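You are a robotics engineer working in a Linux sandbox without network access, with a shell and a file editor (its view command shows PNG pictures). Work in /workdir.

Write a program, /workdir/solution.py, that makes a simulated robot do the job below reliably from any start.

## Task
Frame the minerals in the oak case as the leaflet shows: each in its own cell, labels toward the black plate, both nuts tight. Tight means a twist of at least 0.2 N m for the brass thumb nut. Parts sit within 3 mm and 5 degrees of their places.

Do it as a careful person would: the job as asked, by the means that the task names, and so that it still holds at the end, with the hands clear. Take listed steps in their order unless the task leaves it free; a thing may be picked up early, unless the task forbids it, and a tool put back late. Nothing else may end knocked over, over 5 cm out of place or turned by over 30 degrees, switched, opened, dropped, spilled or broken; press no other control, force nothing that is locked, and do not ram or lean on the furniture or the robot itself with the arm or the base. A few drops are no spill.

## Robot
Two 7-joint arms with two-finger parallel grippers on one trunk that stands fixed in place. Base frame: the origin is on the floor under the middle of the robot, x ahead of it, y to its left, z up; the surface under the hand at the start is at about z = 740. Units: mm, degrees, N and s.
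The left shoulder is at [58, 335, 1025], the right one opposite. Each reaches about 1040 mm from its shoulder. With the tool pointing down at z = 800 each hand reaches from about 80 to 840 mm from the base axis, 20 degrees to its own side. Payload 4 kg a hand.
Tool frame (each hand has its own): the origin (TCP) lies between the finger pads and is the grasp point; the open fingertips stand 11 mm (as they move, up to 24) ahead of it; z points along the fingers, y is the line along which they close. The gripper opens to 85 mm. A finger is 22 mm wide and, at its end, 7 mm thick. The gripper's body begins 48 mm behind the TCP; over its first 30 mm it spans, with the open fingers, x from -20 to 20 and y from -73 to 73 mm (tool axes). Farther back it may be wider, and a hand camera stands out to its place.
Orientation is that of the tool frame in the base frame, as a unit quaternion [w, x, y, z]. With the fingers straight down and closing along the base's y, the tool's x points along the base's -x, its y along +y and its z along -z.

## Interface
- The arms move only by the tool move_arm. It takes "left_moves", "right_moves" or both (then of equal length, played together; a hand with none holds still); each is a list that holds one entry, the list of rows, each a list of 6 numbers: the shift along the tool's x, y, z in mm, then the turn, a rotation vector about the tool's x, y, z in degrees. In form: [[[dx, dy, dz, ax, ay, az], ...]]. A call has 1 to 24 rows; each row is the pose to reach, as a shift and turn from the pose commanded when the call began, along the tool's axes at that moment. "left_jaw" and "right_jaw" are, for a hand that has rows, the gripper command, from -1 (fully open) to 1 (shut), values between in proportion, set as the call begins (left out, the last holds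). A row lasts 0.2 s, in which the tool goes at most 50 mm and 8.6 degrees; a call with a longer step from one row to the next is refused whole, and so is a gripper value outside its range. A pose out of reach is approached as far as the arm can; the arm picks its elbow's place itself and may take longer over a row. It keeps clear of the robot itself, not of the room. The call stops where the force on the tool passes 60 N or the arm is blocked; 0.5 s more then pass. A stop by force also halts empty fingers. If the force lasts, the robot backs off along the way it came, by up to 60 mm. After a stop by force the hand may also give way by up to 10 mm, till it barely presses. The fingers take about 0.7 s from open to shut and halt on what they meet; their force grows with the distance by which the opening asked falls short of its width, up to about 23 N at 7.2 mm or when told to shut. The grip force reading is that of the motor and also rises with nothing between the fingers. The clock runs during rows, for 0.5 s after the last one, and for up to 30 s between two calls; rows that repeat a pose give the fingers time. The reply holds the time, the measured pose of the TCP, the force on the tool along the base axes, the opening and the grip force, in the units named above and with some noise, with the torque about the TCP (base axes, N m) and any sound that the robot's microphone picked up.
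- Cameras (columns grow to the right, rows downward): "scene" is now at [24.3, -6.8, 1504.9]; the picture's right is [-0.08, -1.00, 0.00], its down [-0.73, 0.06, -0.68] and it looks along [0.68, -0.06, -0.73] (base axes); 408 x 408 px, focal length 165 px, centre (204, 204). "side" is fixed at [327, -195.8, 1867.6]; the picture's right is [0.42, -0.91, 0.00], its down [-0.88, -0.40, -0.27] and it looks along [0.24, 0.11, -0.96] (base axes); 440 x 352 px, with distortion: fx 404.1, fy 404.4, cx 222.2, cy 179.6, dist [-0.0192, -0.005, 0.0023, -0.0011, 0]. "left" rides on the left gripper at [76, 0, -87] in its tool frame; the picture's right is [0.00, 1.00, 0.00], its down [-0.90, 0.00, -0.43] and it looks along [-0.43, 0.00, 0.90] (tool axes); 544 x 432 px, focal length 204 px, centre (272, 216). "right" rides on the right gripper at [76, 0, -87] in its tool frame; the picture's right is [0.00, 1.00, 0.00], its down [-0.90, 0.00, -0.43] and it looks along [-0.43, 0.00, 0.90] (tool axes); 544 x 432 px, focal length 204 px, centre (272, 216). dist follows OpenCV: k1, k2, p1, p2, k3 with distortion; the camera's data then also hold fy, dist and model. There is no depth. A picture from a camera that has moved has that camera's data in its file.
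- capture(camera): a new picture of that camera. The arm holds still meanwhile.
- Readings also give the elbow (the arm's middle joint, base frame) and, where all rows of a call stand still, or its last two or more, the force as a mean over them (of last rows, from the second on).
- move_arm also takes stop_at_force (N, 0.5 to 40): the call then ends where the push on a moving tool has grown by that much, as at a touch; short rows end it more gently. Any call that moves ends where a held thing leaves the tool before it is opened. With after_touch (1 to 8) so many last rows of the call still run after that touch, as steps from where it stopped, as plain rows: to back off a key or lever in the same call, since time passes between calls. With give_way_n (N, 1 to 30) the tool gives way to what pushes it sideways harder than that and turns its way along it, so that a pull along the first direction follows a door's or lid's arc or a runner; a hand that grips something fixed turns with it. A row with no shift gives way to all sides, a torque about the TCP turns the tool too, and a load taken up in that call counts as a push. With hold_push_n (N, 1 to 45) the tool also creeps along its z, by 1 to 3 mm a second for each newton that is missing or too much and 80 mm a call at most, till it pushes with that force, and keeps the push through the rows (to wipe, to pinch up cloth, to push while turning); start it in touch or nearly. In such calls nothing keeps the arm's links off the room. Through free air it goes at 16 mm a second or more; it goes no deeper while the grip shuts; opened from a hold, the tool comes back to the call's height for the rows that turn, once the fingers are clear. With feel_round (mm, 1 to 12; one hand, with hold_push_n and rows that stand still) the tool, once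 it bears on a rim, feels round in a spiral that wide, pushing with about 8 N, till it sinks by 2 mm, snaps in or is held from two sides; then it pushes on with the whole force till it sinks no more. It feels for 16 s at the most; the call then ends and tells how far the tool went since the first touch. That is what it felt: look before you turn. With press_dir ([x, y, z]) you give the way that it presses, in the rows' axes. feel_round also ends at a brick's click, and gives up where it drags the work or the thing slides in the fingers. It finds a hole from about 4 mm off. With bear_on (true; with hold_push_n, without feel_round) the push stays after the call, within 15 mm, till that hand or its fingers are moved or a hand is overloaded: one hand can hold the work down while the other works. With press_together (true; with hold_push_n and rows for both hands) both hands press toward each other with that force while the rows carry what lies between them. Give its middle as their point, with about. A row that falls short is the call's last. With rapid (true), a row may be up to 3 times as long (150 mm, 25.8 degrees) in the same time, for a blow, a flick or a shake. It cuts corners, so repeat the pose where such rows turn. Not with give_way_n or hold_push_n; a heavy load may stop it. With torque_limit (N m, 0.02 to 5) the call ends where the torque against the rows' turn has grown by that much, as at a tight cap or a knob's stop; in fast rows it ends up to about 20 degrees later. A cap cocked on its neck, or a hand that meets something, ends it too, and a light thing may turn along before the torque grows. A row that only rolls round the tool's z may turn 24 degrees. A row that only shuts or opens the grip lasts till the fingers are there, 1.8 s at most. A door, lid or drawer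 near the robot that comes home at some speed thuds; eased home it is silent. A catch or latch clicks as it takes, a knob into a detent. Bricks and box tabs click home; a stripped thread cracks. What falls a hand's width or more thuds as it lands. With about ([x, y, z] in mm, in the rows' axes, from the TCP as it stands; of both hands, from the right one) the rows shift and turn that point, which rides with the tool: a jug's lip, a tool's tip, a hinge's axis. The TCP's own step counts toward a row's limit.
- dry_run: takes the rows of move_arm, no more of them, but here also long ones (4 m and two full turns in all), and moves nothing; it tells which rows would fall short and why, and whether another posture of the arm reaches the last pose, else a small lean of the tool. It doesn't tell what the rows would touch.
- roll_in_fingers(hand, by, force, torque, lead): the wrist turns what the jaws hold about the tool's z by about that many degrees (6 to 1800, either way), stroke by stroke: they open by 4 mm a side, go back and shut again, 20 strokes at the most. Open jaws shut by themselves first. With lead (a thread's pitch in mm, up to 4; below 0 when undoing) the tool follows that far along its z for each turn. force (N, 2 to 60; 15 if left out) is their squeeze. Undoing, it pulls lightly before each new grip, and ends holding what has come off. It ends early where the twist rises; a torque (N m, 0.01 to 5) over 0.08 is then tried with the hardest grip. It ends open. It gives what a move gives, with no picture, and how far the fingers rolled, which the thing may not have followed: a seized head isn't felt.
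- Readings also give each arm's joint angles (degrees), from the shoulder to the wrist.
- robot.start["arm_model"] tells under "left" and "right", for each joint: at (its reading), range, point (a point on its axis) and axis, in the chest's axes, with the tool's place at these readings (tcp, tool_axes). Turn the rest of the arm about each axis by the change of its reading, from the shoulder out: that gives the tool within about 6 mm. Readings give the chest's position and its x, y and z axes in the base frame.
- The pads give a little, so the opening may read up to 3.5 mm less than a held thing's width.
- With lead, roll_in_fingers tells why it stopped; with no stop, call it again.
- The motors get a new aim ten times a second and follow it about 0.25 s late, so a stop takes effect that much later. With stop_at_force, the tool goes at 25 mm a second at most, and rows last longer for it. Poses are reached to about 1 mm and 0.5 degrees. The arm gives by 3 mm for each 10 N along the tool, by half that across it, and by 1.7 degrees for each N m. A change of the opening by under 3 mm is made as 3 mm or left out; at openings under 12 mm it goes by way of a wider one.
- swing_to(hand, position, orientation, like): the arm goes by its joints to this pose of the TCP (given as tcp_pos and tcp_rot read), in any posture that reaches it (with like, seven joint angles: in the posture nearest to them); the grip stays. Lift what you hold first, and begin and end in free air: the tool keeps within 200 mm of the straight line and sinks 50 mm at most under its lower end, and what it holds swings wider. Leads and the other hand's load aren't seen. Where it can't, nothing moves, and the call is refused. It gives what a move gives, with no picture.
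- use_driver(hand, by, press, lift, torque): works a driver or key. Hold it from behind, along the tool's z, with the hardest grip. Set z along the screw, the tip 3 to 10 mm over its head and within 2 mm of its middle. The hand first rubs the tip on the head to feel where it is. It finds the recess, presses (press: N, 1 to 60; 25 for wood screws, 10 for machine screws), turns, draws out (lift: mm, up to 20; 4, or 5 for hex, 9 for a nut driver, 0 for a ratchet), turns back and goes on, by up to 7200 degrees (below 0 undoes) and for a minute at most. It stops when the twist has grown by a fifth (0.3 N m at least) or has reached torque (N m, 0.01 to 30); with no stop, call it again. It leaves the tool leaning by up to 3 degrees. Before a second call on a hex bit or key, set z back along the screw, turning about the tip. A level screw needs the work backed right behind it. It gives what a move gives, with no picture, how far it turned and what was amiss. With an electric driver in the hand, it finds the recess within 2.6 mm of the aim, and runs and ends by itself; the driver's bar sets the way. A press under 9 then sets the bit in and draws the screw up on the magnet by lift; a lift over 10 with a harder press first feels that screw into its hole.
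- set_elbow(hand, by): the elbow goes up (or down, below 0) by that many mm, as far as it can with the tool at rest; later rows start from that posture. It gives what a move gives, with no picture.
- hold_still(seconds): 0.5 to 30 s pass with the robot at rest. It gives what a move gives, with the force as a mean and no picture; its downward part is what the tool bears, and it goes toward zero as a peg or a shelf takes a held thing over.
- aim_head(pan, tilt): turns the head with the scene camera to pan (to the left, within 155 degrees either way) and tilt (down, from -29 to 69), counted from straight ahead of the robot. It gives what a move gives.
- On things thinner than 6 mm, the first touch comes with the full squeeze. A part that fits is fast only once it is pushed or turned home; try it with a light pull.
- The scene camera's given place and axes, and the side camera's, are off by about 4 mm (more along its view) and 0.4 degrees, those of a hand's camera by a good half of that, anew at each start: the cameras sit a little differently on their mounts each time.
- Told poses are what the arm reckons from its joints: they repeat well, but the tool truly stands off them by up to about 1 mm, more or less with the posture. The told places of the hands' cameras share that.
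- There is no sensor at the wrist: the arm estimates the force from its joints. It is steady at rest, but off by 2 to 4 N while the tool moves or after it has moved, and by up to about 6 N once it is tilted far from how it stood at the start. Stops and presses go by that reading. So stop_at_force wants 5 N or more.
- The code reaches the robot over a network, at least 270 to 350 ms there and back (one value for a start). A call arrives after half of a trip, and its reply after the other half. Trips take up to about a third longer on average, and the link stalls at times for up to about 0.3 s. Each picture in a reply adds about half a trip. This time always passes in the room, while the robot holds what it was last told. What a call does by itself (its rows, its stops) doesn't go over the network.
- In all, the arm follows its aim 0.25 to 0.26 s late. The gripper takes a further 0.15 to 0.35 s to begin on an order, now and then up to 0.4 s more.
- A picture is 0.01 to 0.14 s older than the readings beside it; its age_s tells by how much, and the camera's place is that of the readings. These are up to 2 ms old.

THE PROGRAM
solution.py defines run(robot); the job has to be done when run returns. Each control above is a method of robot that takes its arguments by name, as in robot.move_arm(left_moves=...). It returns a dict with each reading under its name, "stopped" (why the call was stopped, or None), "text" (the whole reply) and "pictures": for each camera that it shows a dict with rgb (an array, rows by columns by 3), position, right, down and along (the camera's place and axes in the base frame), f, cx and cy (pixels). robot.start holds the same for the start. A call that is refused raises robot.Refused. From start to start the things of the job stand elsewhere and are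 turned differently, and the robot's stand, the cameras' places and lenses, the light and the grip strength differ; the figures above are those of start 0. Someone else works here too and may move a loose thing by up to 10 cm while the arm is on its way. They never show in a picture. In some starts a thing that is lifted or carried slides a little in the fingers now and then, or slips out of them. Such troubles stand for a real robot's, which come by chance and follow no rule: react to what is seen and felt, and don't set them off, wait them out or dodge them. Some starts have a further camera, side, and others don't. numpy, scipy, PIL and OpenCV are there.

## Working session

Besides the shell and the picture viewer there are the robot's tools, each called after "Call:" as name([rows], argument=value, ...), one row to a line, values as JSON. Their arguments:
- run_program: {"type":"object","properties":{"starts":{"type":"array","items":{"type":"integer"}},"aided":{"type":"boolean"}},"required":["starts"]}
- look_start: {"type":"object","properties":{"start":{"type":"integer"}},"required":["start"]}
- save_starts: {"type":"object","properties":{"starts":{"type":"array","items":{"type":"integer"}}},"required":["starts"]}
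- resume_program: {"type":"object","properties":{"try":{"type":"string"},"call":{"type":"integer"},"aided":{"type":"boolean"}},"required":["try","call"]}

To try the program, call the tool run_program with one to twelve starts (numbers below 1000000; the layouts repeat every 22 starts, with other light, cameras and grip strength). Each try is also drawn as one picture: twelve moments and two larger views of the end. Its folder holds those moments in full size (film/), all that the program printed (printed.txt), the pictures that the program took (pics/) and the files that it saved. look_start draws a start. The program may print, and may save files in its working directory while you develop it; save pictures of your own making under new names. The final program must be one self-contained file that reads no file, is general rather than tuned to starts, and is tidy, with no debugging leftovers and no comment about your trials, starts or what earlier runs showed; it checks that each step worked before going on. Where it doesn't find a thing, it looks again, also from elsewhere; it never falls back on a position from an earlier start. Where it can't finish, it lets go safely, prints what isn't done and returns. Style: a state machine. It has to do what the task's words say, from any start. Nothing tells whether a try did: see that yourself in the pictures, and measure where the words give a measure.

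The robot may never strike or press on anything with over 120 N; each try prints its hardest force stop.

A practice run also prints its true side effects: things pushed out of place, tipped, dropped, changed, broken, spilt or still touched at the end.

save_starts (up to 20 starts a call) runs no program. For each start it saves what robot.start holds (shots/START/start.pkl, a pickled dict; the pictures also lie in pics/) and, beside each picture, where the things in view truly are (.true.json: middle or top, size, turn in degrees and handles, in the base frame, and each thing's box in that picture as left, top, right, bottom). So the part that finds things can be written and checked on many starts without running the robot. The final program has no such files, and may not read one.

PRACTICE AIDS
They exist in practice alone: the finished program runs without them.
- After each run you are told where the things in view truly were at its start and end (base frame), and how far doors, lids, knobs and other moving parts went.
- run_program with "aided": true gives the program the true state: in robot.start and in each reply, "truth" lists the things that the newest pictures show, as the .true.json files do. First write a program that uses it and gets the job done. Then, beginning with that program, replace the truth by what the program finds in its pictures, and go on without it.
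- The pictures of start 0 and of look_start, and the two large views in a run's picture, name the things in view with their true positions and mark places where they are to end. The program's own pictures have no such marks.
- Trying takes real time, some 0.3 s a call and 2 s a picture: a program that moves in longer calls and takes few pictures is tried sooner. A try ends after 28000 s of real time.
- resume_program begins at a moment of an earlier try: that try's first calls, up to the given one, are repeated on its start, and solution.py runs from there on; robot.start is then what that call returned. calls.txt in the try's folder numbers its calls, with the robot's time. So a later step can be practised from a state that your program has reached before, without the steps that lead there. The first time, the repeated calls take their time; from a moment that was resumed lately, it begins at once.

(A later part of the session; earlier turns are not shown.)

```bash
cd /workdir && cat src/g_job.py
```

```text
# ----------------------------------------------------------------------------
# The job: each state is a method that returns the next state
# ----------------------------------------------------------------------------

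BOARD = 749.0                # the work board's top, till the cameras have measured it
LOOKOUTS = ((470, 110, 1020, 30), (470, 400, 1020, 30), (600, 260, 980, 25), (380, 0, 1000, 35))
LOOKOUT_SHIFTS = ((0, 0, 0), (-40, 50, -30), (40, -50, -40), (-60, -30, 20))
LEFTMOST = 345.0             # of a hand that looks round or rests: a wall may stand just beyond the shoulder
TRAVEL = 125.0               # how far above its grip a hand swings about
MOST_TRIES, MOST_AIMS, MOST_MISSES = 16, 3, 3
TRIALS = [(0, 0), *((1.3, turn) for turn in (90, 270, 0, 180, 45, 225, 135, 315)), *((2.8, turn) for turn in range(0, 360, 45))]
SEATING_TWIST, TIGHT_TWIST, FIRM_TWIST = 0.1, 0.22, 0.3
LEAST_RUN = 3 * 360          # a nut that binds sooner is not down yet

# A part is fitted into the case or set aside on the board. After a fall it is rescued to the board,
# passed to the other hand, or pushed to where there is room for the fingers.
Errand = enum.Enum("Errand", "FIT ASIDE RESCUE PASS PUSH")


class Stuck(Exception):
    """The job can't go on."""


class Slipped(Exception):
    """The part has left the fingers."""


class Part:
    def __init__(self, name, kind, goal):
        self.name, self.kind = name, kind
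        self.goal = goal         # its place in the case's frame
        self.pose = None         # where it was last, while it is loose
        self.seen, self.done, self.tries = False, False, 0


def parts_in_order():
    return [Part("long divider", LONG, pose(z=FLOOR)),
            *(Part("short divider", SHORT, pose(y=y, z=FLOOR, rz=90)) for y in SLOT_YS),
            *(Part(name, SPECIMEN, pose(*cell, FLOOR)) for name, cell in zip(STONES, CELLS)),
            Part("glazed front", GLAZED, pose(z=RIM)),
            *(Part("thumb nut", THUMB_NUT, pose(y=y, z=RIM + FRONT_HEIGHT)) for y in (STUD_Y, -STUD_Y))]


def identify(parts, poses, views):
    """Gives each part of one kind its pose, or None: by where it was last, and by its stone or else its turn."""
    if parts[0].kind is SPECIMEN:
        unlike = unlike_stones(views, poses, [part.name for part in parts])
    else:
        unlike = 0.01 * np.subtract.outer(range(len(poses)), range(len(parts)))
    stayed = np.reshape([part.pose is not None and gap(part.pose, T)[0] < 25 for T in poses for part in parts], unlike.shape)
    found = {j: poses[i] for i, j in zip(*linear_sum_assignment(unlike ** 2 - 0.1 * stayed)) if unlike[i, j] < 0.6}
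    return [found.get(j) for j in range(len(parts))]


def is_on_thread(nut):
    """Whether a nut, given in the case's frame, is screwed onto a stud."""
    x, y, z = nut[:3, 3]
    return np.hypot(x, abs(y) - STUD_Y) < 5 and z < STUD_TOP - 6


class Job:
    def __init__(self, robot):
        self.robot = robot
        self.arms = [Arm(robot, "right"), Arm(robot, "left")]
        self.parts = parts_in_order()
        self.board, self.case = BOARD, None
        self.surveys, self.misses = 0, 0
        self.views = []          # of the last survey, each with the arm that took it
        self.bench = None        # the board's frame: where the case stood at first
        self.surroundings = []   # the leaflet, and what may be beside the board
        self.stands = []         # that the dividers came in
        self.part = self.plan = self.errand = self.arm = None
        self.seat = None         # where the part in hand goes, in the case's frame
        self.held = None         # its pose in the tool frame
        self.aims = 0
        self.lost_at = []        # the poses at which the part was lost or looked for in vain since it was last held
        self.bad_picks = []      # the tool's poses at which a grasp has failed
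        self.doubts = []

    def run(self):
        state = self.survey
        while state:
            try:
                state = state()
            except Slipped:
                print(f"The {self.part.name} slipped out of the fingers.")
                self.part.pose, self.held = self.arm.tool @ self.held, None
                state = self.recover
            except (Stuck, self.robot.Refused) as trouble:
                print("Stopped:", trouble)
                state = self.report if state == self.withdraw else self.withdraw

    # ---- Finding things ----

    def survey(self):
        """Looks over the bench with the empty hands and finds the case."""
        dx, dy, dz = LOOKOUT_SHIFTS[self.surveys % len(LOOKOUT_SHIFTS)]
        self.surveys += 1
        self.views = []
        for arm in self.arms:
            if self.held is None or arm is not self.plan.arm:
                self.use(arm)
                if arm.opening < FULLY_OPEN - 5:
                    arm.jaws(FULLY_OPEN)
                for x, y, z, pitch in LOOKOUTS:
                    arm.swing(pose(x + dx, min(arm.sign * y + dy, LEFTMOST), z + dz, ry=-pitch) @ DOWN)
                    self.views.append((arm, arm.look()))
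        if not self.lost_at and not self.search_case([view for _, view in self.views]):
            return self.look_again("the case")
        if self.held is not None:
            return self.carry
        return self.find_parts if all(arm.board for arm in self.arms) else self.calibrate

    def calibrate(self):
        """Measures how each hand's camera sits, on the case's rim."""
        seen = []
        for arm in self.arms[::-1]:
            self.use(arm)
            views = []
            for yaw, lean in ((0, 0), (80, 0), (80, 25), (0, 30), (-80, 25), (-80, 0)):
                arm.swing(self.over_case(arm, yaw, lean))
                views.append(arm.look())
            case, mount, share = calibrate(views, arm.told_mount, CASE, self.case)
            if share < 0.7:
                return self.look_again("the case's rim")
            self.case, arm.mount, arm.board = case, mount, case[2, 3]
            seen += views
        self.board = np.mean([arm.board for arm in self.arms])
        for arm, view in self.views:
            view.camera = view.tool @ arm.mount
        if plate_faces_away(seen + [view for _, view in self.views], self.case):
            self.case = self.case @ pose(rz=180)
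        return self.find_parts

    def find_parts(self):
        """Finds the parts that still lie loose."""
        views = [view for _, view in self.views]
        if self.bench is None:
            self.bench = at_height(self.case, self.board)
            self.surroundings = [(self.bench, LEAFLET), *((self.bench, [box]) for box in BESIDE_BOARD)]
        taken = [(self.case, CASE.boxes), *self.surroundings]
        for kind, period in ((GLAZED, 180), (LONG, 180), (SHORT, 180), (SPECIMEN, 360), (THUMB_NUT, 1)):
            parts = [part for part in self.parts if part.kind is kind and not part.done]
            if not parts:
                continue
            poses = search(views, kind.shape, self.bench, period, len(parts), taken)
            taken += [(T, kind.shape.boxes) for T in poses]
            poses = [T for T in poses if not self.was_lost_at(T)]
            poses.sort(key=lambda T: (inv(self.case) @ T)[int(kind is SHORT), 3])
            for part, T in zip(parts, identify(parts, poses, views)):
                if T is not None and part.pose is None:
                    self.stands += [(T, [box]) for box in FEET.get(kind.shape, ())]
                part.seen = T is not None
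                part.pose = T if part.seen else part.pose
        return self.choose

    def look_again(self, what):
        self.misses += 1
        if self.misses > MOST_MISSES:
            raise Stuck(f"can't find {what}")
        return self.survey

    def recover(self):
        """Takes the hand away from where the part should have been, to look for it anew."""
        self.lost_at.append(self.part.pose)
        self.rise()
        return self.survey

    def seek(self):
        """Looks closely, from several sides, where the part was last, and finds how it lies."""
        part = self.part
        for last in self.lost_at[:1] + self.lost_at[1:][-1:] or [part.pose]:
            spot = last[:2, 3] + LOOKOUT_SHIFTS[self.misses][:2]
            views = self.look_round(spot)
            if gap(last, self.case)[0] < 250 and self.sits_right(views):
                return self.tick_off
            found = self.find_fallen(views, spot)
            if found and norm(found[0][:2, 3] - spot) > 50:
                spot = found[0][:2, 3]
                found = self.find_fallen(self.look_round(spot), spot) or found
            if found:
                part.pose, part.seen = found[0], True
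                return self.choose
        return self.look_again("the " + part.name)

    # ---- Taking a part ----

    def choose(self):
        """Picks the next part, where it goes, and the hand and grip for that."""
        part = self.part = next((part for part in self.parts if not part.done), None)
        if part is None:
            return self.withdraw
        if not part.seen:
            return self.look_again("the " + part.name) if part.pose is None else self.seek
        part.tries += 1
        if part.tries > MOST_TRIES:
            raise Stuck(f"the {part.name} won't go in")
        self.case = at_height(self.case, self.board)
        errand, plan = next((option for option in self.errands() if option[1]), (None, None))
        if plan is None:
            self.lost_at.append(part.pose)
            return self.look_again(f"a way to take the {part.name}")
        self.take_on(errand, plan)
        self.use(plan.arm)
        return self.approach if errand in (Errand.FIT, Errand.ASIDE) else self.approach_fallen

    def approach(self):
        """Looks at the part from above, and again from just over it."""
        arm, part, kind = self.arm, self.part, self.part.kind
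        turn = inv(part.pose) @ self.plan.start
        others = self.obstacles()
        arm.swing(arm.chain.within_reach(raised(self.plan.pick, TRAVEL)))
        arm.jaws(self.plan.grip.opening)
        yaw = 3 * (kind is not THUMB_NUT)
        seen, share = best_fit([arm.look()], kind.shape, at_height(part.pose, arm.board), (3, 3, 0, 0, 0, yaw), others)
        if share < 0.6:
            return self.recover
        self.plan = self.plan._replace(start=seen @ turn)
        arm.move(arm.chain.within_reach(raised(self.plan.pick, 40), LEAST_SLACK / 2), rest=2)
        seen, share = fit([arm.look()], kind.shape, seen, (1, 1, 0, 0, 0, yaw / 4), (3, 1.5), others)
        if share < 0.5:
            return self.recover
        part.pose, self.plan = seen, self.plan._replace(start=seen @ turn)
        return self.grasp

    def approach_fallen(self):
        self.plan = self.plan._replace(start=raised(self.plan.start, self.arm.board - self.board))
        self.stand_off(self.plan)
        return self.push if self.errand is Errand.PUSH else self.grasp

    def push(self):
        """Feels for the floor beside a divider, and pushes the divider along just above it."""
        arm, plan = self.arm, self.plan
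        way = (plan.place - plan.start)[:2, 3]
        arm.move(raised(plan.pick, -5), step=8, stop_at_force=6)
        if arm.tool[2, 3] < plan.pick[2, 3] + 3:
            arm.move(raised(arm.tool, 1.2), rest=1)
            arm.move(pose(*way + PUSH_GAP * unit(way)) @ arm.tool, step=20, stop_at_force=8)
        self.rise()
        self.part.pose, self.lost_at = plan.place, []
        return self.seek

    def grasp(self):
        """Goes down on the part and shuts the fingers."""
        arm, plan = self.arm, self.plan
        if not self.take_hold(plan, 0.5 + plan.grip.width / 3):
            return self.recover
        missed = (inv(arm.tool) @ plan.pick)[:3, 3]
        self.held = pose(missed[0], 0, missed[2]) @ inv(plan.grip.hand)
        self.lost_at, self.aims, self.misses = [], 0, 0
        return self.lift

    def lift(self):
        """Lifts the part clear, and away from the leaflet. A dark tile is measured first, while the bare board is behind it."""
        if self.part.kind is SPECIMEN and self.errand is Errand.FIT:
            self.see_part((4, 2, 1.5))
        x, y, _ = apply(inv(self.bench), self.plan.start[:3, 3])
        if x > 160 and abs(y) < 200 and self.errand is Errand.FIT:
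            self.shift(raised(self.arm.tool, 15), step=5)
            self.shift(pose(*-30 * self.bench[:2, 0], 5) @ self.arm.tool, step=10)
        else:
            self.shift(raised(self.arm.tool, 25), step=5)
        return self.carry

    def carry(self):
        """Takes the part over everything to where the camera sees its place past it."""
        self.use(self.plan.arm)
        arm, reach = self.arm, self.arm.chain.within_reach
        if self.sag(arm.tool) > 0:
            self.shift(reach(raised(arm.tool, self.sag(arm.tool)), LEAST_SLACK / 2), step=15)
        target = self.over_seat(self.part.kind.guides[0] + 45 if self.errand is Errand.FIT else 0)
        target = reach(raised(target, max(0, self.sag(target))), LEAST_SLACK)
        headroom = max(0, *map(self.sag, way_between(arm.tool, target)))
        if not arm.chain.can_go(arm.tool, target):
            headroom += 50 + (self.errand not in (Errand.FIT, Errand.ASIDE)) * np.abs(self.load()).max() / 2
        if headroom > 8:
            self.shift(reach(raised(arm.tool, headroom)))
            arm.go(reach(raised(target, headroom)))
            self.check_grip()
        self.shift(target, step=25, rest=2)
        return {Errand.FIT: self.align, Errand.PASS: self.hand_over}.get(self.errand, self.set_aside)

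    def hand_over(self):
        """The other hand takes a divider, which is held upright by its edges, by its faces."""
        giver, taker = sorted(self.arms, key=lambda arm: arm is not self.arm)
        in_the_way = (giver.tool, hand_boxes(self.plan.grip.opening) + [[-8], [8]])
        plan = self.plan_rescue([taker], giver.tool @ self.held, [in_the_way])
        if plan:
            self.stand_off(plan)
        if plan and self.take_hold(plan, DIVIDER_HEIGHT):
            giver.jaws(giver.opening + 14)
            taker.jaws(0)
            giver.move(backed(giver.tool, 2 * STAND_OFF), step=15)
            self.arm, self.held = taker, inv(plan.grip.hand)
            self.take_on(Errand.RESCUE, plan)
            self.check_grip()
        else:
            self.take_on(Errand.RESCUE, self.plan_back())
        return self.carry

    # ---- Putting a part in ----

    def align(self):
        """Measures the case and the part in the fingers, and sets the one just over the other."""
        kind = self.part.kind
        if not self.see_both():
            return self.look_again("the case")
        target = self.over_seat(kind.guides[0] + 5)
        self.shift(target, step=15, rest=2, stop_at_force=15)
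        if gap(self.arm.tool, target)[0] > 5:
            return self.draw_out
        if kind is GLAZED:
            self.see_part()
< truncated lines 314-376 >
...arry

    def set_aside(self):
        """Sets the part down on the board."""
        for _ in range(2):
            self.shift(self.over_seat(-2), step=4, stop_at_force=6)
            if self.arm.tool[2, 3] < self.over_seat(3)[2, 3]:
                break
        return self.release

    def release(self):
        arm, part = self.arm, self.part
        self.held = None
        arm.jaws(arm.opening + 8)
        if self.errand is Errand.FIT:
            return self.verify
        arm.jaws(self.plan.grip.opening + 6)
        arm.move(backed(arm.tool, STAND_OFF), step=6)
        self.rise()
        part.pose = self.plan.place
        return self.survey if self.errand is Errand.RESCUE else self.choose

    def verify(self):
        """Checks from above that the part sits in its place."""
        arm = self.arm
        self.rise()
        for shift in (0, -30):
            arm.move(pose(shift) @ arm.tool, rest=2)
            if self.sits_right([arm.look()]):
                return self.tick_off
        self.part.pose = self.case @ self.part.goal
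        return self.recover

    def tick_off(self):
        self.part.done = True
        self.lost_at, self.bad_picks, self.misses = [], [], 0
        return self.choose

    # ---- Ending ----

    def withdraw(self):
        """Puts back what a hand still holds, and takes both hands away."""
        if self.held is not None:
            self.take_on(Errand.ASIDE, self.plan_back())
            with contextlib.suppress(Slipped):
                self.carry()
                self.set_aside()
            self.release()
        if self.arm:
            self.rise()
        self.use(None)
        return self.report

    def report(self):
        left = [part.name for part in self.parts if not part.done]
        faults = self.doubts + ["Not done: " + ", ".join(left)] * bool(left)
        print("\n".join(faults) or "The case is filled and closed, and both nuts are tight.")

    # ---- Planning ----

    def other_parts(self):
        return [(self.case @ part.goal if part.done else part.pose, part.kind.shape.boxes)
                for part in self.parts if part is not self.part and part.pose is not None]

    def obstacles(self):
        """Everything but the part in hand."""
        return [(self.case, CASE.boxes), *self.surroundings, *self.stands, *self.other_parts()]

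    def was_lost_at(self, T):
        return any(gap(T, other)[0] < 5 for other in self.lost_at)

    def errands(self):
        """What may be done with the part, the best first, each with its plan or None."""
        part, start = self.part, self.part.pose
        if lean_of(start) < 6 and abs(start[2, 3] - self.board) < 2.5 and not self.was_lost_at(start):
            part.pose = pose(*start[:2, 3], self.board, rz=yaw_of(start))
            yield Errand.FIT, self.plan_to_case(part.pose)
            yield Errand.ASIDE, self.plan_aside()
        if part.kind is THUMB_NUT and is_on_thread(inv(self.case) @ start):
            raise Stuck("a thumb nut isn't down on the front")
        plan = self.plan_rescue(self.arms, start)
        yield Errand.PASS if plan and holds_edgewise(plan.grip) else Errand.RESCUE, plan
        if part.kind.shape in FEET:
            yield Errand.PUSH, push_plan(self.arms, part.kind, start, self.bench, self.obstacles())

    def take_on(self, errand, plan):
        self.errand, self.plan = errand, plan
        self.seat = inv(at_height(self.case, self.board)) @ plan.place
        self.case = at_height(self.case, plan.arm.board)

    def plan_to_case(self, start):
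        kind = self.part.kind
        grips = kind.grips[:1] if kind is THUMB_NUT else kind.grips
        return best_plan(self.arms, kind, grips, start, self.case @ self.part.goal, self.board, self.obstacles())

    def plan_aside(self):
        """The best way to a free spot from which the part can be taken to the case."""
        kind, obstacles, options = self.part.kind, self.obstacles(), []
        for place in free_places(kind.shape, [0], self.bench, obstacles, 25 if kind is THUMB_NUT else 14):
            second = self.plan_to_case(place)
            first = second and best_plan(self.arms, kind, kind.grips, self.part.pose, place, self.board, obstacles)
            if first:
                detour = gap(first.start, place)[0] + gap(place, second.place)[0]
                options.append(first._replace(cost=first.cost + second.cost + detour / 200))
        return next(iter(easiest_first(options)), None)

    def plan_rescue(self, arms, start, in_the_way=()):
        """A way to take a part that lies any way up to the board, or else to the other hand."""
        kind, obstacles = self.part.kind, self.obstacles()
        picks = (plan for plan in rescue_picks(arms, kind, start, self.bench, [*obstacles, *in_the_way])
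                 if all(max(gap(plan.pick, bad)) > 12 for bad in self.bad_picks))
        plans = (to_meeting(plan, self.board) if holds_edgewise(plan.grip) else to_free_place(plan, kind, self.bench, obstacles)
                 for plan in itertools.islice(picks, 30))
        return next(filter(None, plans), None)

    def plan_back(self):
        """A way to set the held part down: on a free spot, or where it was taken."""
        plan = self.plan
        free = not holds_edgewise(plan.grip) and to_free_place(plan, self.part.kind, self.bench, self.obstacles())
        return free or plan._replace(place=plan.start @ plan.grip.tilt)

    def over_case(self, arm, yaw, lean):
        """A pose that looks down on the case, leaning toward the shoulder as much more as the arm needs."""
        axis = np.cross(self.case[:3, 3] - arm.chain.shoulder, Z)
        upright = pose(*self.case[:3, 3], rz=wrap(yaw_of(self.case), 180) + yaw) @ pose(-45, 0, RIM + 115) @ DOWN
        for more in range(0, 45, 3):
            tool = about(apply(self.case, RIM * Z), axis / norm(axis) * (lean + more)) @ upright
            if arm.chain.slack(tool) > 20 and arm.chain.posture(tool) is not None:
                break
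        return tool

    def over_seat(self, height):
        """The tool's pose that holds the part so high over its seat."""
        return raised(self.case @ self.seat, height) @ inv(self.held)

    def load(self):
        """The held part's corners in the tool frame."""
        return apply(self.held, self.part.kind.shape.corners())

    def sag(self, tool):
        """How much higher the tool has to be for the hand and the held part to pass over everything."""
        return self.board + CARRY_HEIGHT - apply(tool, np.r_[self.load(), hand_points(self.plan.grip.width)])[:, 2].min()

    def heights(self):
        """How high the held part's marks stand over their seats."""
        return apply(inv(self.case @ self.seat) @ self.arm.tool @ self.held, self.part.kind.marks)[:, 2]

    # ---- Moving ----

    def use(self, arm):
        """Takes the other hand out of this one's way."""
        for other in self.arms:
            rest = pose(350, min(other.sign * 400, LEFTMOST), 1030) @ DOWN
            if other is not arm and gap(other.tool, rest)[0] > 10:
                other.swing(rest)
        self.arm = arm

    def rise(self):
        """Goes straight up to where the hand may swing."""
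        arm = self.arm
        lack = self.board + TRAVEL + 35 - arm.tool[2, 3]
        if lack > 60:
            arm.move(raised(arm.tool, 30), step=8)
            lack -= 30
        if lack > 0:
            arm.move(arm.chain.within_reach(raised(arm.tool, lack)), rest=2)

    def stand_off(self, plan):
        """Brings the hand from above to where it points at the part."""
        arm, start = plan.arm, backed(plan.pick, STAND_OFF)
        arm.swing(arm.chain.within_reach(at_height(start, max(start[2, 3] + 40, self.board + TRAVEL + 50))))
        arm.jaws(plan.grip.opening)
        arm.move(start, step=15, rest=2)

    def take_hold(self, plan, excess):
        """Goes in and shuts the fingers. Unless they find the part's width, or up to that much more, it lets go and draws back."""
        arm, width, start = plan.arm, plan.grip.width, plan.arm.tool
        arm.move(plan.pick, step=8, rest=1, stop_at_force=10)
        if gap(arm.tool, plan.pick)[0] < 4.5:
            arm.jaws(0)
            if -0.5 - width / 3 < arm.opening - width < excess:
                return True
            arm.jaws(plan.grip.opening)
        self.bad_picks.append(plan.pick)
        arm.move(start, step=8)
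        return False

    def shift(self, target, **options):
        """Moves the held part and checks that it is still there."""
        self.arm.move(target, **options)
        self.check_grip()

    def check_grip(self):
        if self.arm.opening < self.plan.grip.width / 2:
            raise Slipped

    def feel_past(self, guide, trials):
        """Tries the part on a guide, farther and farther round the aim, till it sinks past it."""
        kind = self.part.kind
        for radius, turn in TRIALS[:trials]:
            offset = pose(*apply(pose(rz=turn), radius * X))
            aim = self.case @ offset @ inv(self.case) @ self.over_seat(guide + 4)
            self.arm.settle(aim, apply(self.held, kind.marks), kind.aim)
            self.shift(raised(self.arm.tool, -12), step=1.5, stop_at_force=5)
            if self.heights().mean() < guide - kind.sinks:
                self.seat = offset @ self.seat
                return True
            self.shift(raised(aim, 2), step=3)
        return False

    def lower(self):
        """Lowers the part gently, levelling it while its end still shows. Tells whether it got down to its seat."""
        if self.heights().mean() > 28:
            self.shift(self.over_seat(23), step=3, stop_at_force=6)
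            self.see_part()
        for near_enough in (2.5, 4.5, 7.0):
            self.shift(self.over_seat(-1.5), step=3, stop_at_force=6)
            if self.heights().mean() < near_enough:
                return True
            self.wiggle(0.8, 1)
        return False

    def work_in(self, guide):
        """Wiggles the part down past a guide. Where it catches it tips in the fingers, so both ends are watched."""
        for size in (0.8, 1.3):
            self.wiggle(size, self.heights().max() - guide + 3.5)
            self.see_part()
            before = self.heights()
            if before.max() < guide - self.part.kind.sinks:
                return True
            self.shift(raised(self.arm.tool, -3), step=3, stop_at_force=6, rest=1)
            self.see_part()
            if (before - self.heights()).min() > 1.5 and self.heights().max() < guide - 1:
                return True
            if np.ptp(self.heights()) > 12:
                break
        return False

    def wiggle(self, size, depth):
        shares = np.arange(1, 25) / 24
        steps = [pose(*size * np.array([1.5 * np.sin(3 * a), 1.2 * np.sin(2 * a)]), -depth * share, rz=size * 0.5 * np.sin(a))
                 for share, a in zip(shares, 2 * np.pi * shares)]
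        self.arm.play([six(self.held @ step @ inv(self.held)) for step in steps])
        self.check_grip()

    # ---- Measuring ----

    def landmark(self):
        """What shows where the case is, and its height in the case's frame."""
        closed = any(part.done and part.kind is GLAZED for part in self.parts)
        return (FRONT, RIM) if closed else (CASE, 0.0)

    def look_round(self, spot):
        """Views of a spot on the board from several sides, by the nearer hand."""
        self.use(min(self.arms, key=lambda arm: norm(spot - arm.chain.shoulder[:2])))
        arm, views = self.arm, []
        ahead = spot - arm.chain.shoulder[:2]
        arm.jaws(FULLY_OPEN)
        for turn, back in ((-85, 110), (-25, 170), (0, 40), (25, 170), (85, 110)):
            bearing = np.degrees(np.arctan2(ahead[1], ahead[0])) + turn
            tool = arm.chain.within_reach(pose(*spot, self.board, rz=bearing) @ pose(-back, 0, 160, ry=-25) @ DOWN)
            arm.swing(drawn_clear(arm, tool, self.surroundings))
            views.append(arm.look())
        return views

    def find_fallen(self, views, spot):
        """The poses at which the views show the part near the spot, the clearest first."""
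        found = locate(views, self.part.kind.tumbled, np.r_[spot, self.arm.board], self.obstacles())
        return [raised(stood_up(T) if shape in FEET else T, self.board - self.arm.board) for _, share, T, shape in found
                if share > 0.62 - 0.04 * self.misses
                and inside(apply(T, shape.lattice((0.2, 0.5, 0.8))), self.other_parts(), 5).mean() < 0.6]

    def search_case(self, views):
        """Finds the case anywhere on the bench; each view is asked by itself, as the cameras may still be off."""
        shape, height = self.landmark()
        spread = (3, 3, 0, 0, 0, 3)
        (_, T), = guesses(views, shape, self.board + height, 180, 1)
        T, _ = fit(views, shape, T, spread)
        if sum(fit([view], shape, T, spread)[1] > 0.7 for view in views) < len(views) / 2:
            return False
        before = 0.0 if self.case is None else yaw_of(self.case)
        self.case = pose(*T[:2, 3], self.board, rz=before + wrap(yaw_of(T) - before, 180))
        return True

    def refit_case(self, views, blockers, spread=(1.5, 1.5, 0.4, 0, 0, 0.4), reaches=(5, 3, 1.5)):
        shape, height = self.landmark()
        seen, share = fit(views, shape, at_height(self.case, self.arm.board + height), spread, reaches, blockers)
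        if share > 0.55:
            self.case = raised(seen, -height)
        return share > 0.55

    def see_part(self, reaches=(8, 5, 3, 1.5)):
        """Measures how the part lies in the fingers."""
        view, kind = self.arm.look(), self.part.kind
        pads = apply(inv(self.held), (fingertip(self.plan.grip.width) - 6) * Z)
        seen, share = fit([view], kind.shape, view.tool @ self.held, kind.play, reaches, self.obstacles(), pads)
        if share > 0.3:
            self.held = inv(view.tool) @ seen
        return view

    def see_both(self, close=False):
        """Measures the case, and the held part if it shows against it, in one picture. Tells whether the case is there."""
        view = self.arm.look() if self.part.kind is SPECIMEN else self.see_part()
        blockers = [(view.tool @ self.held, self.part.kind.shape.boxes)]
        if close:
            return self.refit_case([view], blockers, (1, 1, 0.4, 0, 0, 0.3), (3, 1.5))
        return self.refit_case([view], blockers)

    def sits_right(self, views):
        """Whether the views show the part in its place."""
        kind = self.part.kind
        if kind is not GLAZED:
            self.refit_case(views, [])
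        seat = self.case @ self.part.goal
        shape, turn = LABEL if kind is SPECIMEN else kind.shape, kind is not THUMB_NUT
        seen, share = fit(views, shape, seat, (1.5, 1.5, 1, turn, turn, 2 * turn), blockers=self.obstacles())
        return share > 0.55 and np.abs(apply(inv(seat) @ seen, kind.marks) - kind.marks).max() < 3.5


def run(robot):
    Job(robot).run()
```

```bash
cd /workdir && sed -n 305,380p src/g_job.py; cat src/f_plan.py
```

```text
        kind = self.part.kind
        if not self.see_both():
            return self.look_again("the case")
        target = self.over_seat(kind.guides[0] + 5)
        self.shift(target, step=15, rest=2, stop_at_force=15)
        if gap(self.arm.tool, target)[0] > 5:
            return self.draw_out
        if kind is GLAZED:
            self.see_part()
        else:
            self.see_both(close=True)
        return self.set_in if kind is SPECIMEN else self.start_nut if kind is THUMB_NUT else self.insert

    def insert(self):
        """Works a divider into its slots, or the front over the studs, and lowers it onto its seat."""
        kind = self.part.kind
        self.arm.settle(self.over_seat(kind.guides[0] + 2), apply(self.held, kind.marks), kind.aim)
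        return self.release if self.work_in(kind.guides[0]) and self.lower() else self.draw_out

    def set_in(self):
        """Feels a specimen past the rim and the dividers, down to the floor of its cell."""
        if all(self.feel_past(guide, 5) for guide in SPECIMEN.guides):
            self.shift(self.over_seat(-1.5), step=3, stop_at_force=6)
            if self.heights().mean() < 6:
                return self.release
        return self.draw_out

    def start_nut(self):
        """Feels the nut onto the tip of its stud."""
        return self.tighten if self.feel_past(THUMB_NUT.guides[0], len(TRIALS)) else self.draw_out

    def tighten(self):
        """Runs the nut down till the twist rises, then tightens it."""
        arm, turned = self.arm, 0.0
        self.held = None
        for _ in range(6):
            rolled, seated = arm.roll(1800, SEATING_TWIST)
            turned += rolled
            if arm.stopped:
                break
        if not seated or turned < LEAST_RUN:
            return self.unscrew
        if not any(arm.roll(90, TIGHT_TWIST)[1] for _ in range(8)):
            self.doubts.append("The fingers slid round a thumb nut, so it may not be tight.")
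        arm.roll(150, FIRM_TWIST)
        return self.verify

    def unscrew(self):
        """Takes a nut that didn't run down off its stud again."""
        arm = self.arm
        for _ in range(6):
            arm.roll(-1800, 2 * FIRM_TWIST)
            if arm.stopped:
                break
        if arm.opening > self.plan.grip.width + 4 and "twist" in (arm.stopped or ""):
            raise Stuck("a thumb nut has seized")
        self.held = inv(self.plan.grip.hand)
        arm.jaws(0)
        return self.draw_out

    def draw_out(self):
        """Lifts a part that didn't go in. One that may have shifted unseen is set down to be taken afresh."""
        kind = self.part.kind
        self.aims += 1
        if kind is SPECIMEN or kind is THUMB_NUT:
            self.shift(raised(self.arm.tool, self.sag(self.arm.tool) + 5), step=5)
        else:
            self.shift(self.over_seat(self.heights().max()), step=3)
            self.shift(self.over_seat(kind.guides[0] + 10), step=4)
        if kind is SPECIMEN or kind is THUMB_NUT or self.aims >= MOST_AIMS:
            self.take_on(Errand.ASIDE, self.plan_back())
        return self.carry

    def set_aside(self):
        """Sets the part down on the board."""
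        for _ in range(2):
# ----------------------------------------------------------------------------
# Grips
# ----------------------------------------------------------------------------

# hand: the tool's pose in the part's frame. tilt: how far the part is tipped as the fingers shut on it.
# width: between the pads. opening: on the way to the part.
Grip = namedtuple("Grip", "cost hand tilt width opening")
# turns: those that leave the part the same. guides: the heights above its place at which it meets something narrow.
# marks: the points that meet it, and aim: how near their places they must be. sinks: how far past a guide
# it has to get. play: how far it may shift and turn in the fingers. grips: those that put it into the case.
# tumbled: its shapes when it has fallen, and rescues: what makes the grips for that.
Kind = namedtuple("Kind", "shape turns guides marks aim sinks play grips tumbled rescues")

FROM_SIDE = pose(ry=90) @ pose(rz=90)        # the hand comes from +x and shuts along z


def grip(at, pitch, width, opening, cost=0.0, tilt=0.0, pivot=0.0):
    """The fingers come down the z axis of the frame at, as far as its origin, and shut along its y.

    They lean away from the camera by pitch, and sideways by tilt about a point at the height pivot.
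    """
    hand = at @ pose(z=11 * np.sin(np.radians(abs(pitch))), ry=-pitch) @ DOWN @ pose(z=-fingertip(width))
    return Grip(cost + abs(pitch) / 10, hand, about(apply(at, pivot * Z), tilt * at[:3, 0]), width, opening)


def divider_grips(spots, pitches):
    """Deep grips near the middle come first."""
    return [grip(pose(0, y, depth, rz=90), pitch, 4, 18, abs(y) / 20 + depth + abs(tilt) / 2, tilt, 8 - depth)
            for (y, depth), pitch, tilt in itertools.product(spots, pitches, (0, 4, -4, 7, -7))]


def divider_rescues(half):
    """By its faces while it stands, and by its long edges while it lies."""
    spots = [y for y in (0, 20, -20, 35, -35, 50, -50, 78, -78, 100, -100) if abs(y) < half]
    for y, pitch, tilt, depth, opening in itertools.product(spots, range(-45, 46, 15), range(-16, 17, 8), (5, 11), (32, 16)):
        cost = abs(y) / 15 + abs(tilt) / 3 + depth / 3 - opening / 8
        yield grip(pose(0, y, depth, rz=90), pitch, 4, opening, cost, tilt, 5)
    for y, turn, pitch, tilt, past, opening in itertools.product(spots, (0, 180), range(-36, 37, 12), range(-40, 41, 8), (4, 0), (34, 28)):
        depth = 2 + past + 9 * np.sin(np.radians(abs(tilt)))
        cost = 12 + abs(abs(y) - 30) / 15 + abs(tilt) / 6 - past / 2 - opening / 3
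        yield grip(pose(-depth, y, DIVIDER_HEIGHT / 2) @ FROM_SIDE @ pose(rz=turn), pitch, DIVIDER_HEIGHT, opening, cost, tilt, depth)


def divider_pushes(y, z):
    """The shut fingers on the floor at a point beside a divider that lies flat."""
    for turn, pitch, tilt, aside in itertools.product(range(0, 360, 90), range(-30, 31, 10), range(-24, 25, 12), (0, 4, -4)):
        yield grip(pose(-2, y, z + aside) @ FROM_SIDE @ pose(rz=turn), pitch, 0, 0, abs(tilt) / 4 + abs(aside) / 2, tilt)


def specimen_rescues():
    """By its stone, by two edges of its tile, or by the tile's faces."""
    for turn in range(0, 360, 90):
        width = 23 if turn % 180 == 0 else 27
        for pitch, room in itertools.product(range(-60, 61, 15), (16, 9)):
            at = pose(STONE_X, 0, TILE_HEIGHT + 2.5, rz=turn) @ pose(pitch / 12)
            yield grip(at, pitch, width, width + room, width / 3 - room / 2)
        for angle, opening in itertools.product(range(-180, 180, 15), (70, 63)):
            yield grip(pose(z=TILE_HEIGHT / 2, rz=turn) @ pose(ry=angle) @ pose(z=-4), 0, 2 * TILE_HALF, opening, 22 - opening / 4)
        for flip, pitch, tilt in itertools.product((0, 180), (0, 20, -20), range(-30, 31, 15)):
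            at = pose(rz=turn) @ pose(TILE_HALF - (10 if turn else 7), 0, TILE_HEIGHT / 2) @ FROM_SIDE @ pose(rz=flip)
            yield grip(at, pitch, TILE_HEIGHT, 24, abs(tilt) / 6 + abs(pitch) / 10, tilt, 5)


def front_rescues():
    for y, turn, pitch in itertools.product((0, 30, -30), (90, 270), range(-30, 41, 10)):
        yield grip(pose(67, y, 5, rz=turn), pitch, 14, 30, abs(y) / 10)


def nut_rescues():
    for turn, angle, opening in itertools.product(range(0, 45, 15), range(-180, 180, 15), (42, 33)):
        yield grip(pose(z=9.5, rz=turn) @ pose(ry=angle) @ pose(z=-5), 0, 2 * NUT_RADIUS, opening, 10 - opening / 4)


LONG = Kind(LONG_DIVIDER, (0, 180), (RIM - FLOOR,),
            [(0, -LONG_HALF, 0), (0, LONG_HALF, 0)], 0.5, 2.3, (0.7, 0.5, 0.5, 5, 0.3, 0.5),
            divider_grips(((0, 3.5), (-12, 3.5), (12, 3.5), (0, 8)), range(15, 46, 5)),
            (LONG_DIVIDER, LYING_LONG), functools.partial(divider_rescues, LONG_HALF))
SHORT = Kind(SHORT_DIVIDER, (0, 180), (RIM - FLOOR,),
             [(0, -SHORT_HALF, 0), (0, SHORT_HALF, 0)], 0.4, 2.3, (0.7, 0.1, 0, 5, 0.3, 0.5),
             divider_grips(((-17, 3.5), (-18, 8), (-26, 9.6)), range(25, 51, 5)),
             (SHORT_DIVIDER, LYING_SHORT), functools.partial(divider_rescues, SHORT_HALF))
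SPECIMEN = Kind(TILE, (0,), (RIM - FLOOR, DIVIDER_HEIGHT),
                [(-TILE_HALF, -TILE_HALF, 0), (TILE_HALF, TILE_HALF, 0)], 0.6, 5.0, (1.5, 1.5, 0.4, 1, 1, 5),
                [grip(pose(STONE_X, 0, TILE_HEIGHT + 2.5, rz=turn), pitch, 23, 38, turn / 90)
                 for turn in (0, 180) for pitch in range(-30, 41, 5)],
                (TUMBLED_TILE,), specimen_rescues)
GLAZED = Kind(FRONT, (0, 180), (STUD_TOP - RIM,),
              [(0, -STUD_Y, 0), (0, STUD_Y, 0)], 0.55, 2.3, (1, 1, 1, 3, 2, 0.5),
              [grip(pose(x, 0, 5, rz=90), pitch, 14, 30) for x in (-67, 67) for pitch in range(20, 41, 5)],
              (FRONT,), front_rescues)
THUMB_NUT = Kind(NUT, range(0, 360, 45), (STUD_TOP - RIM - FRONT_HEIGHT,),
                 [(0, 0, 0)], 0.3, 2.5, (1, 1, 0, 0, 0, 0),
                 [grip(pose(z=4.5), pitch, 2 * NUT_RADIUS, 44) for pitch in range(0, 41, 10)],
                 (TUMBLED_NUT,), nut_rescues)


# ----------------------------------------------------------------------------
# Choosing a hand, a grip and a place
# ----------------------------------------------------------------------------

CARRY_HEIGHT = STUD_TOP + 12          # of a carried part's underside above the board
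LEAST_SLACK = 7.0
STAND_OFF = 55.0                      # how far back along its fingers a hand begins to reach for a fallen part
PUSH_GAP = 10.0                       # between the fingers and a part that they are about to push
MEETING = (480.0, 0.0, 160.0)         # where one hand passes a part to the other; the height is above the board


class Plan(namedtuple("Plan", "cost arm grip start place")):
    """How a part gets from its start to a place."""

    @property
    def pick(self):
        return self.start @ self.grip.tilt @ self.grip.hand

    @property
    def put(self):
        return self.place @ self.grip.hand


def easiest_first(plans):
    return sorted(plans, key=lambda plan: plan.cost)


def hand_boxes(opening):
    """The gripper, its camera and the wrist, in the tool frame."""
    return np.array([*gripper_boxes(opening), ((38, -25, -120), (95, 25, -78)), ((-45, -45, -320), (45, 45, -140))])


@functools.cache
def hand_points(opening):
    """Points all over the hand, closer together on its small parts."""
    points = []
    for low, high in hand_boxes(opening):
        step = 6 if low[2] > -130 else 13
        grid = np.stack(np.meshgrid(*(np.linspace(a, b, int((b - a) / step) + 2) for a, b in zip(low, high))), -1)
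        points.append(grid[((grid == low) | (grid == high)).any(-1)])
    return np.concatenate(points)


def is_clear(tool, opening, floor, obstacles, margin=1.5):
    """Whether the hand stays above the floor and out of the obstacles."""
    points = apply(tool, hand_points(opening))
    return points[:, 2].min() > floor + margin and not inside(points, obstacles, margin).any()


def drawn_clear(arm, tool, obstacles):
    """The pose, drawn toward the robot's middle till the arm reaches it and the open hand is well clear."""
    for _ in range(20):
        if arm.chain.posture(tool) is not None and is_clear(tool, FULLY_OPEN, 0, obstacles, 10):
            break
        tool = pose(*20 * unit(MEETING[:2] - tool[:2, 3])) @ tool
    return tool


def can_back_off(arm, tool, opening, floor, obstacles):
    """Whether the arm reaches the pose, and the way from it back along the fingers is free."""
    return (all(is_clear(backed(tool, share * STAND_OFF), opening, floor, obstacles) for share in (0, 0.4, 1))
            and all(arm.chain.posture(T) is not None for T in (tool, backed(tool, STAND_OFF))))


def best_plan(arms, kind, grips, start, place, board, obstacles):
    """The easiest way to take a level part from the start to the place, or None."""
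    starts, places = ([T @ pose(rz=turn) for turn in kind.turns] for T in (start, place))
    options = []
    for arm, choice in itertools.product(arms, grips):
        slack = arm.chain.slack
        for start in starts:
            pick = start @ choice.tilt @ choice.hand
            room = min(slack(pick), slack(raised(pick, 40)))
            if room < LEAST_SLACK or slack(pick) < slack(start @ choice.hand) - 1e-6:
                continue
            for place in places:
                put, high = place @ choice.hand, at_height(place, board + CARRY_HEIGHT) @ choice.hand
                least = min(room, slack(put), slack(high))
                turning = abs(wrap(yaw_of(put) - yaw_of(pick))) / 400 + abs(yaw_of(put)) / 2000
                if least > LEAST_SLACK:
                    cost = choice.cost + max(0.0, 40 - least) / 12 - least / 1000 + turning
                    options.append(Plan(cost, arm, choice, start, place))
    for plan in easiest_first(options):
        if (is_clear(plan.pick, plan.grip.opening, board, obstacles) and is_clear(plan.put, plan.grip.width + 5, board, obstacles)
                and all(plan.arm.chain.posture(tool) is not None for tool in (plan.pick, plan.put))):
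            return plan
    return None


def free_places(shape, yaws, bench, obstacles, room):
    """Level poses on the board that leave so much room all round the shape."""
    low, high = shape.corners().min(0), shape.corners().max(0)
    ground = list(itertools.product(*(np.linspace(a, b, int((b - a) / 20) + 2) for a, b in zip(low[:2], high[:2])), [4]))
    spots = np.array(list(itertools.product(range(-105, 181, 15), range(-495, 496, 15), [0])))
    solids = [(T, [(np.min(boxes, (0, 1)), np.max(boxes, (0, 1)))]) for T, boxes in obstacles]
    for yaw in yaws:
        points = spots[:, None] + apply(pose(rz=yaw), ground)
        for spot in spots[on_board(points, room).all(1) & ~inside(apply(bench, points), solids, room).any(1)]:
            yield bench @ pose(*spot, rz=yaw)


def set_down_pose(shape, choice):
    """How a part is held as it is let go over a floor at zero: tipped no more than keeps the hand off that floor."""
    axis, points = unit(np.cross(Z, choice.hand[:3, 2])), hand_points(choice.opening)
    for tip in range(0, 181, 5):
        T = about(np.zeros(3), tip * axis)
        tool = T @ choice.hand
        part, hand = apply(T, shape.corners())[:, 2].min(), (points @ tool[2, :3]).min() + tool[2, 3] - 2
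        if lean_of(tool @ DOWN) < 71 and hand > part - 5:
            break
    return raised(T, -min(part, hand))


def holds_edgewise(choice):
    """Whether this grip holds a divider with a finger under it, so that it can't be stood on the board."""
    return choice.width == DIVIDER_HEIGHT


def ways_to_reach(arms, grips, starts, bench, obstacles):
    """The plans, the easiest first and with no place yet, that bring a hand to a part that lies any way up."""
    options = []
    for choice, start, arm in itertools.product(grips, starts, arms):
        plan = Plan(choice.cost, arm, choice, start, None)
        lean = lean_of(plan.pick @ DOWN)
        room = lean < 62 and min(arm.chain.slack(plan.pick), arm.chain.slack(backed(plan.pick, STAND_OFF)))
        if room > LEAST_SLACK:
            options.append(plan._replace(cost=choice.cost + lean / 10 + max(0.0, 40 - room) / 12 - room / 1000))
    board = (bench, [((*BOARD_OUTLINE[0], -30), (*BOARD_OUTLINE[1], -3))])
    return (plan for plan in easiest_first(options)
            if can_back_off(plan.arm, plan.pick, plan.grip.opening, bench[2, 3] - BOARD_THICKNESS - 3, [board, *obstacles]))


def rescue_picks(arms, kind, start, bench, obstacles):
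    """The ways to take hold of a fallen part; those that can set it down upright come first."""
    grips = []
    for choice in kind.rescues():
        tip = 0 if kind.shape in FEET else lean_of(set_down_pose(kind.shape, choice))
        grips.append(choice._replace(cost=choice.cost + tip / 5 + 5 * (tip > 45)))
    return ways_to_reach(arms, grips, [start @ pose(rz=turn) for turn in kind.turns], bench, obstacles)


def push_plan(arms, kind, start, bench, obstacles):
    """The way to push a divider along the floor to where it can be gripped, or else to where it has more room; or None."""
    middle, corners = DIVIDER_HEIGHT / 2 * Z, kind.shape.corners()
    flat = pose(*apply(start, middle)[:2], apply(start, corners)[:, 2].min() + 2, rz=yaw_of(start @ pose(rz=90)) - 90)
    flat = flat @ pose(ry=-90) @ pose(*-middle)
    outline, options = apply(start, kind.tumbled[-1].rows[::3, :3]), []
    roomy = [choice._replace(opening=choice.opening + 6) for choice in kind.rescues()
             if holds_edgewise(choice) and choice.opening > 30 and np.allclose(choice.tilt, np.eye(4))]
    for way in (Y, -Y, Z, -Z):
        _, y, z = middle - way * (np.ptp(corners, axis=0) / 2 + PUSH_GAP + 8)
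        plans = [plan for arm in arms for plan in itertools.islice(ways_to_reach([arm], divider_pushes(y, z), [flat], bench, obstacles), 80)]
        for distance in range(12, 360, 12):
            shift = pose(*distance * flat[:3, :3] @ way)
            points, lying = apply(shift, outline), shift @ flat
            plans = [plan for plan in plans if plan.arm.chain.slack(shift @ plan.pick) > LEAST_SLACK
                     and is_clear(shift @ plan.pick, 0, 0, obstacles)]
            if not plans or inside(points, obstacles, -1.5).any() or not on_board(apply(inv(bench), points)).all():
                break
            gripping = next((2 * plan.cost for plan in ways_to_reach(arms, roomy, [raised(lying, 1)], bench, obstacles)), 70)
            room = sum(1 - inside(points, obstacles, margin).mean() for margin in (5, 15, 30))
            reach = min(40, max(arm.chain.slack(pose(*lying[:3, 3]) @ DOWN) for arm in arms))
            options.append(plans[0]._replace(place=lying, cost=plans[0].cost + distance / 20 + gripping - 10 * room - reach / 5))
    return next(iter(easiest_first(options)), None)


def to_free_place(plan, kind, bench, obstacles):
    """The plan with a free place on the board that is near its start and suits the arm, or None."""
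    held, pick, chain = set_down_pose(kind.shape, plan.grip), plan.pick, plan.arm.chain
    for room in (25, 10):
        options = []
        for place in free_places(kind.shape, range(0, 360, 30), bench, obstacles, room):
            put = place @ held @ plan.grip.hand
            slack = min(map(chain.slack, (put, raised(put, CARRY_HEIGHT), backed(put, STAND_OFF))))
            if slack > LEAST_SLACK:
                distance, angle = gap(pick, put)
                cost = (distance + gap(place, bench)[0]) / 120 + angle / 60 + max(0.0, 60 - min(slack, chain.slack(place @ DOWN))) / 15
                options.append(plan._replace(cost=cost, place=place @ held))
        reached = (option for option in easiest_first(options)[:1500]
                   if can_back_off(plan.arm, option.put, plan.grip.opening + 10, bench[2, 3] - 10, obstacles))
        best = list(itertools.islice(reached, 100))
        if best:
            straight = (option for option in best if chain.can_go(raised(pick, CARRY_HEIGHT), raised(option.put, CARRY_HEIGHT)))
            return next(straight, best[0])
    return None


def to_meeting(plan, board):
    """The plan with a place in the air at which the part is upright and the hand comes from its own side, or None."""
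    pointing = np.degrees(np.arctan2(plan.grip.hand[1, 2], plan.grip.hand[0, 2]))
    for bearing in (70, 90, 50):
        option = plan._replace(place=raised(pose(*MEETING, rz=-plan.arm.sign * bearing - pointing), board))
        if can_back_off(plan.arm, option.put, plan.grip.opening, board, []):
            return option
    return None
```

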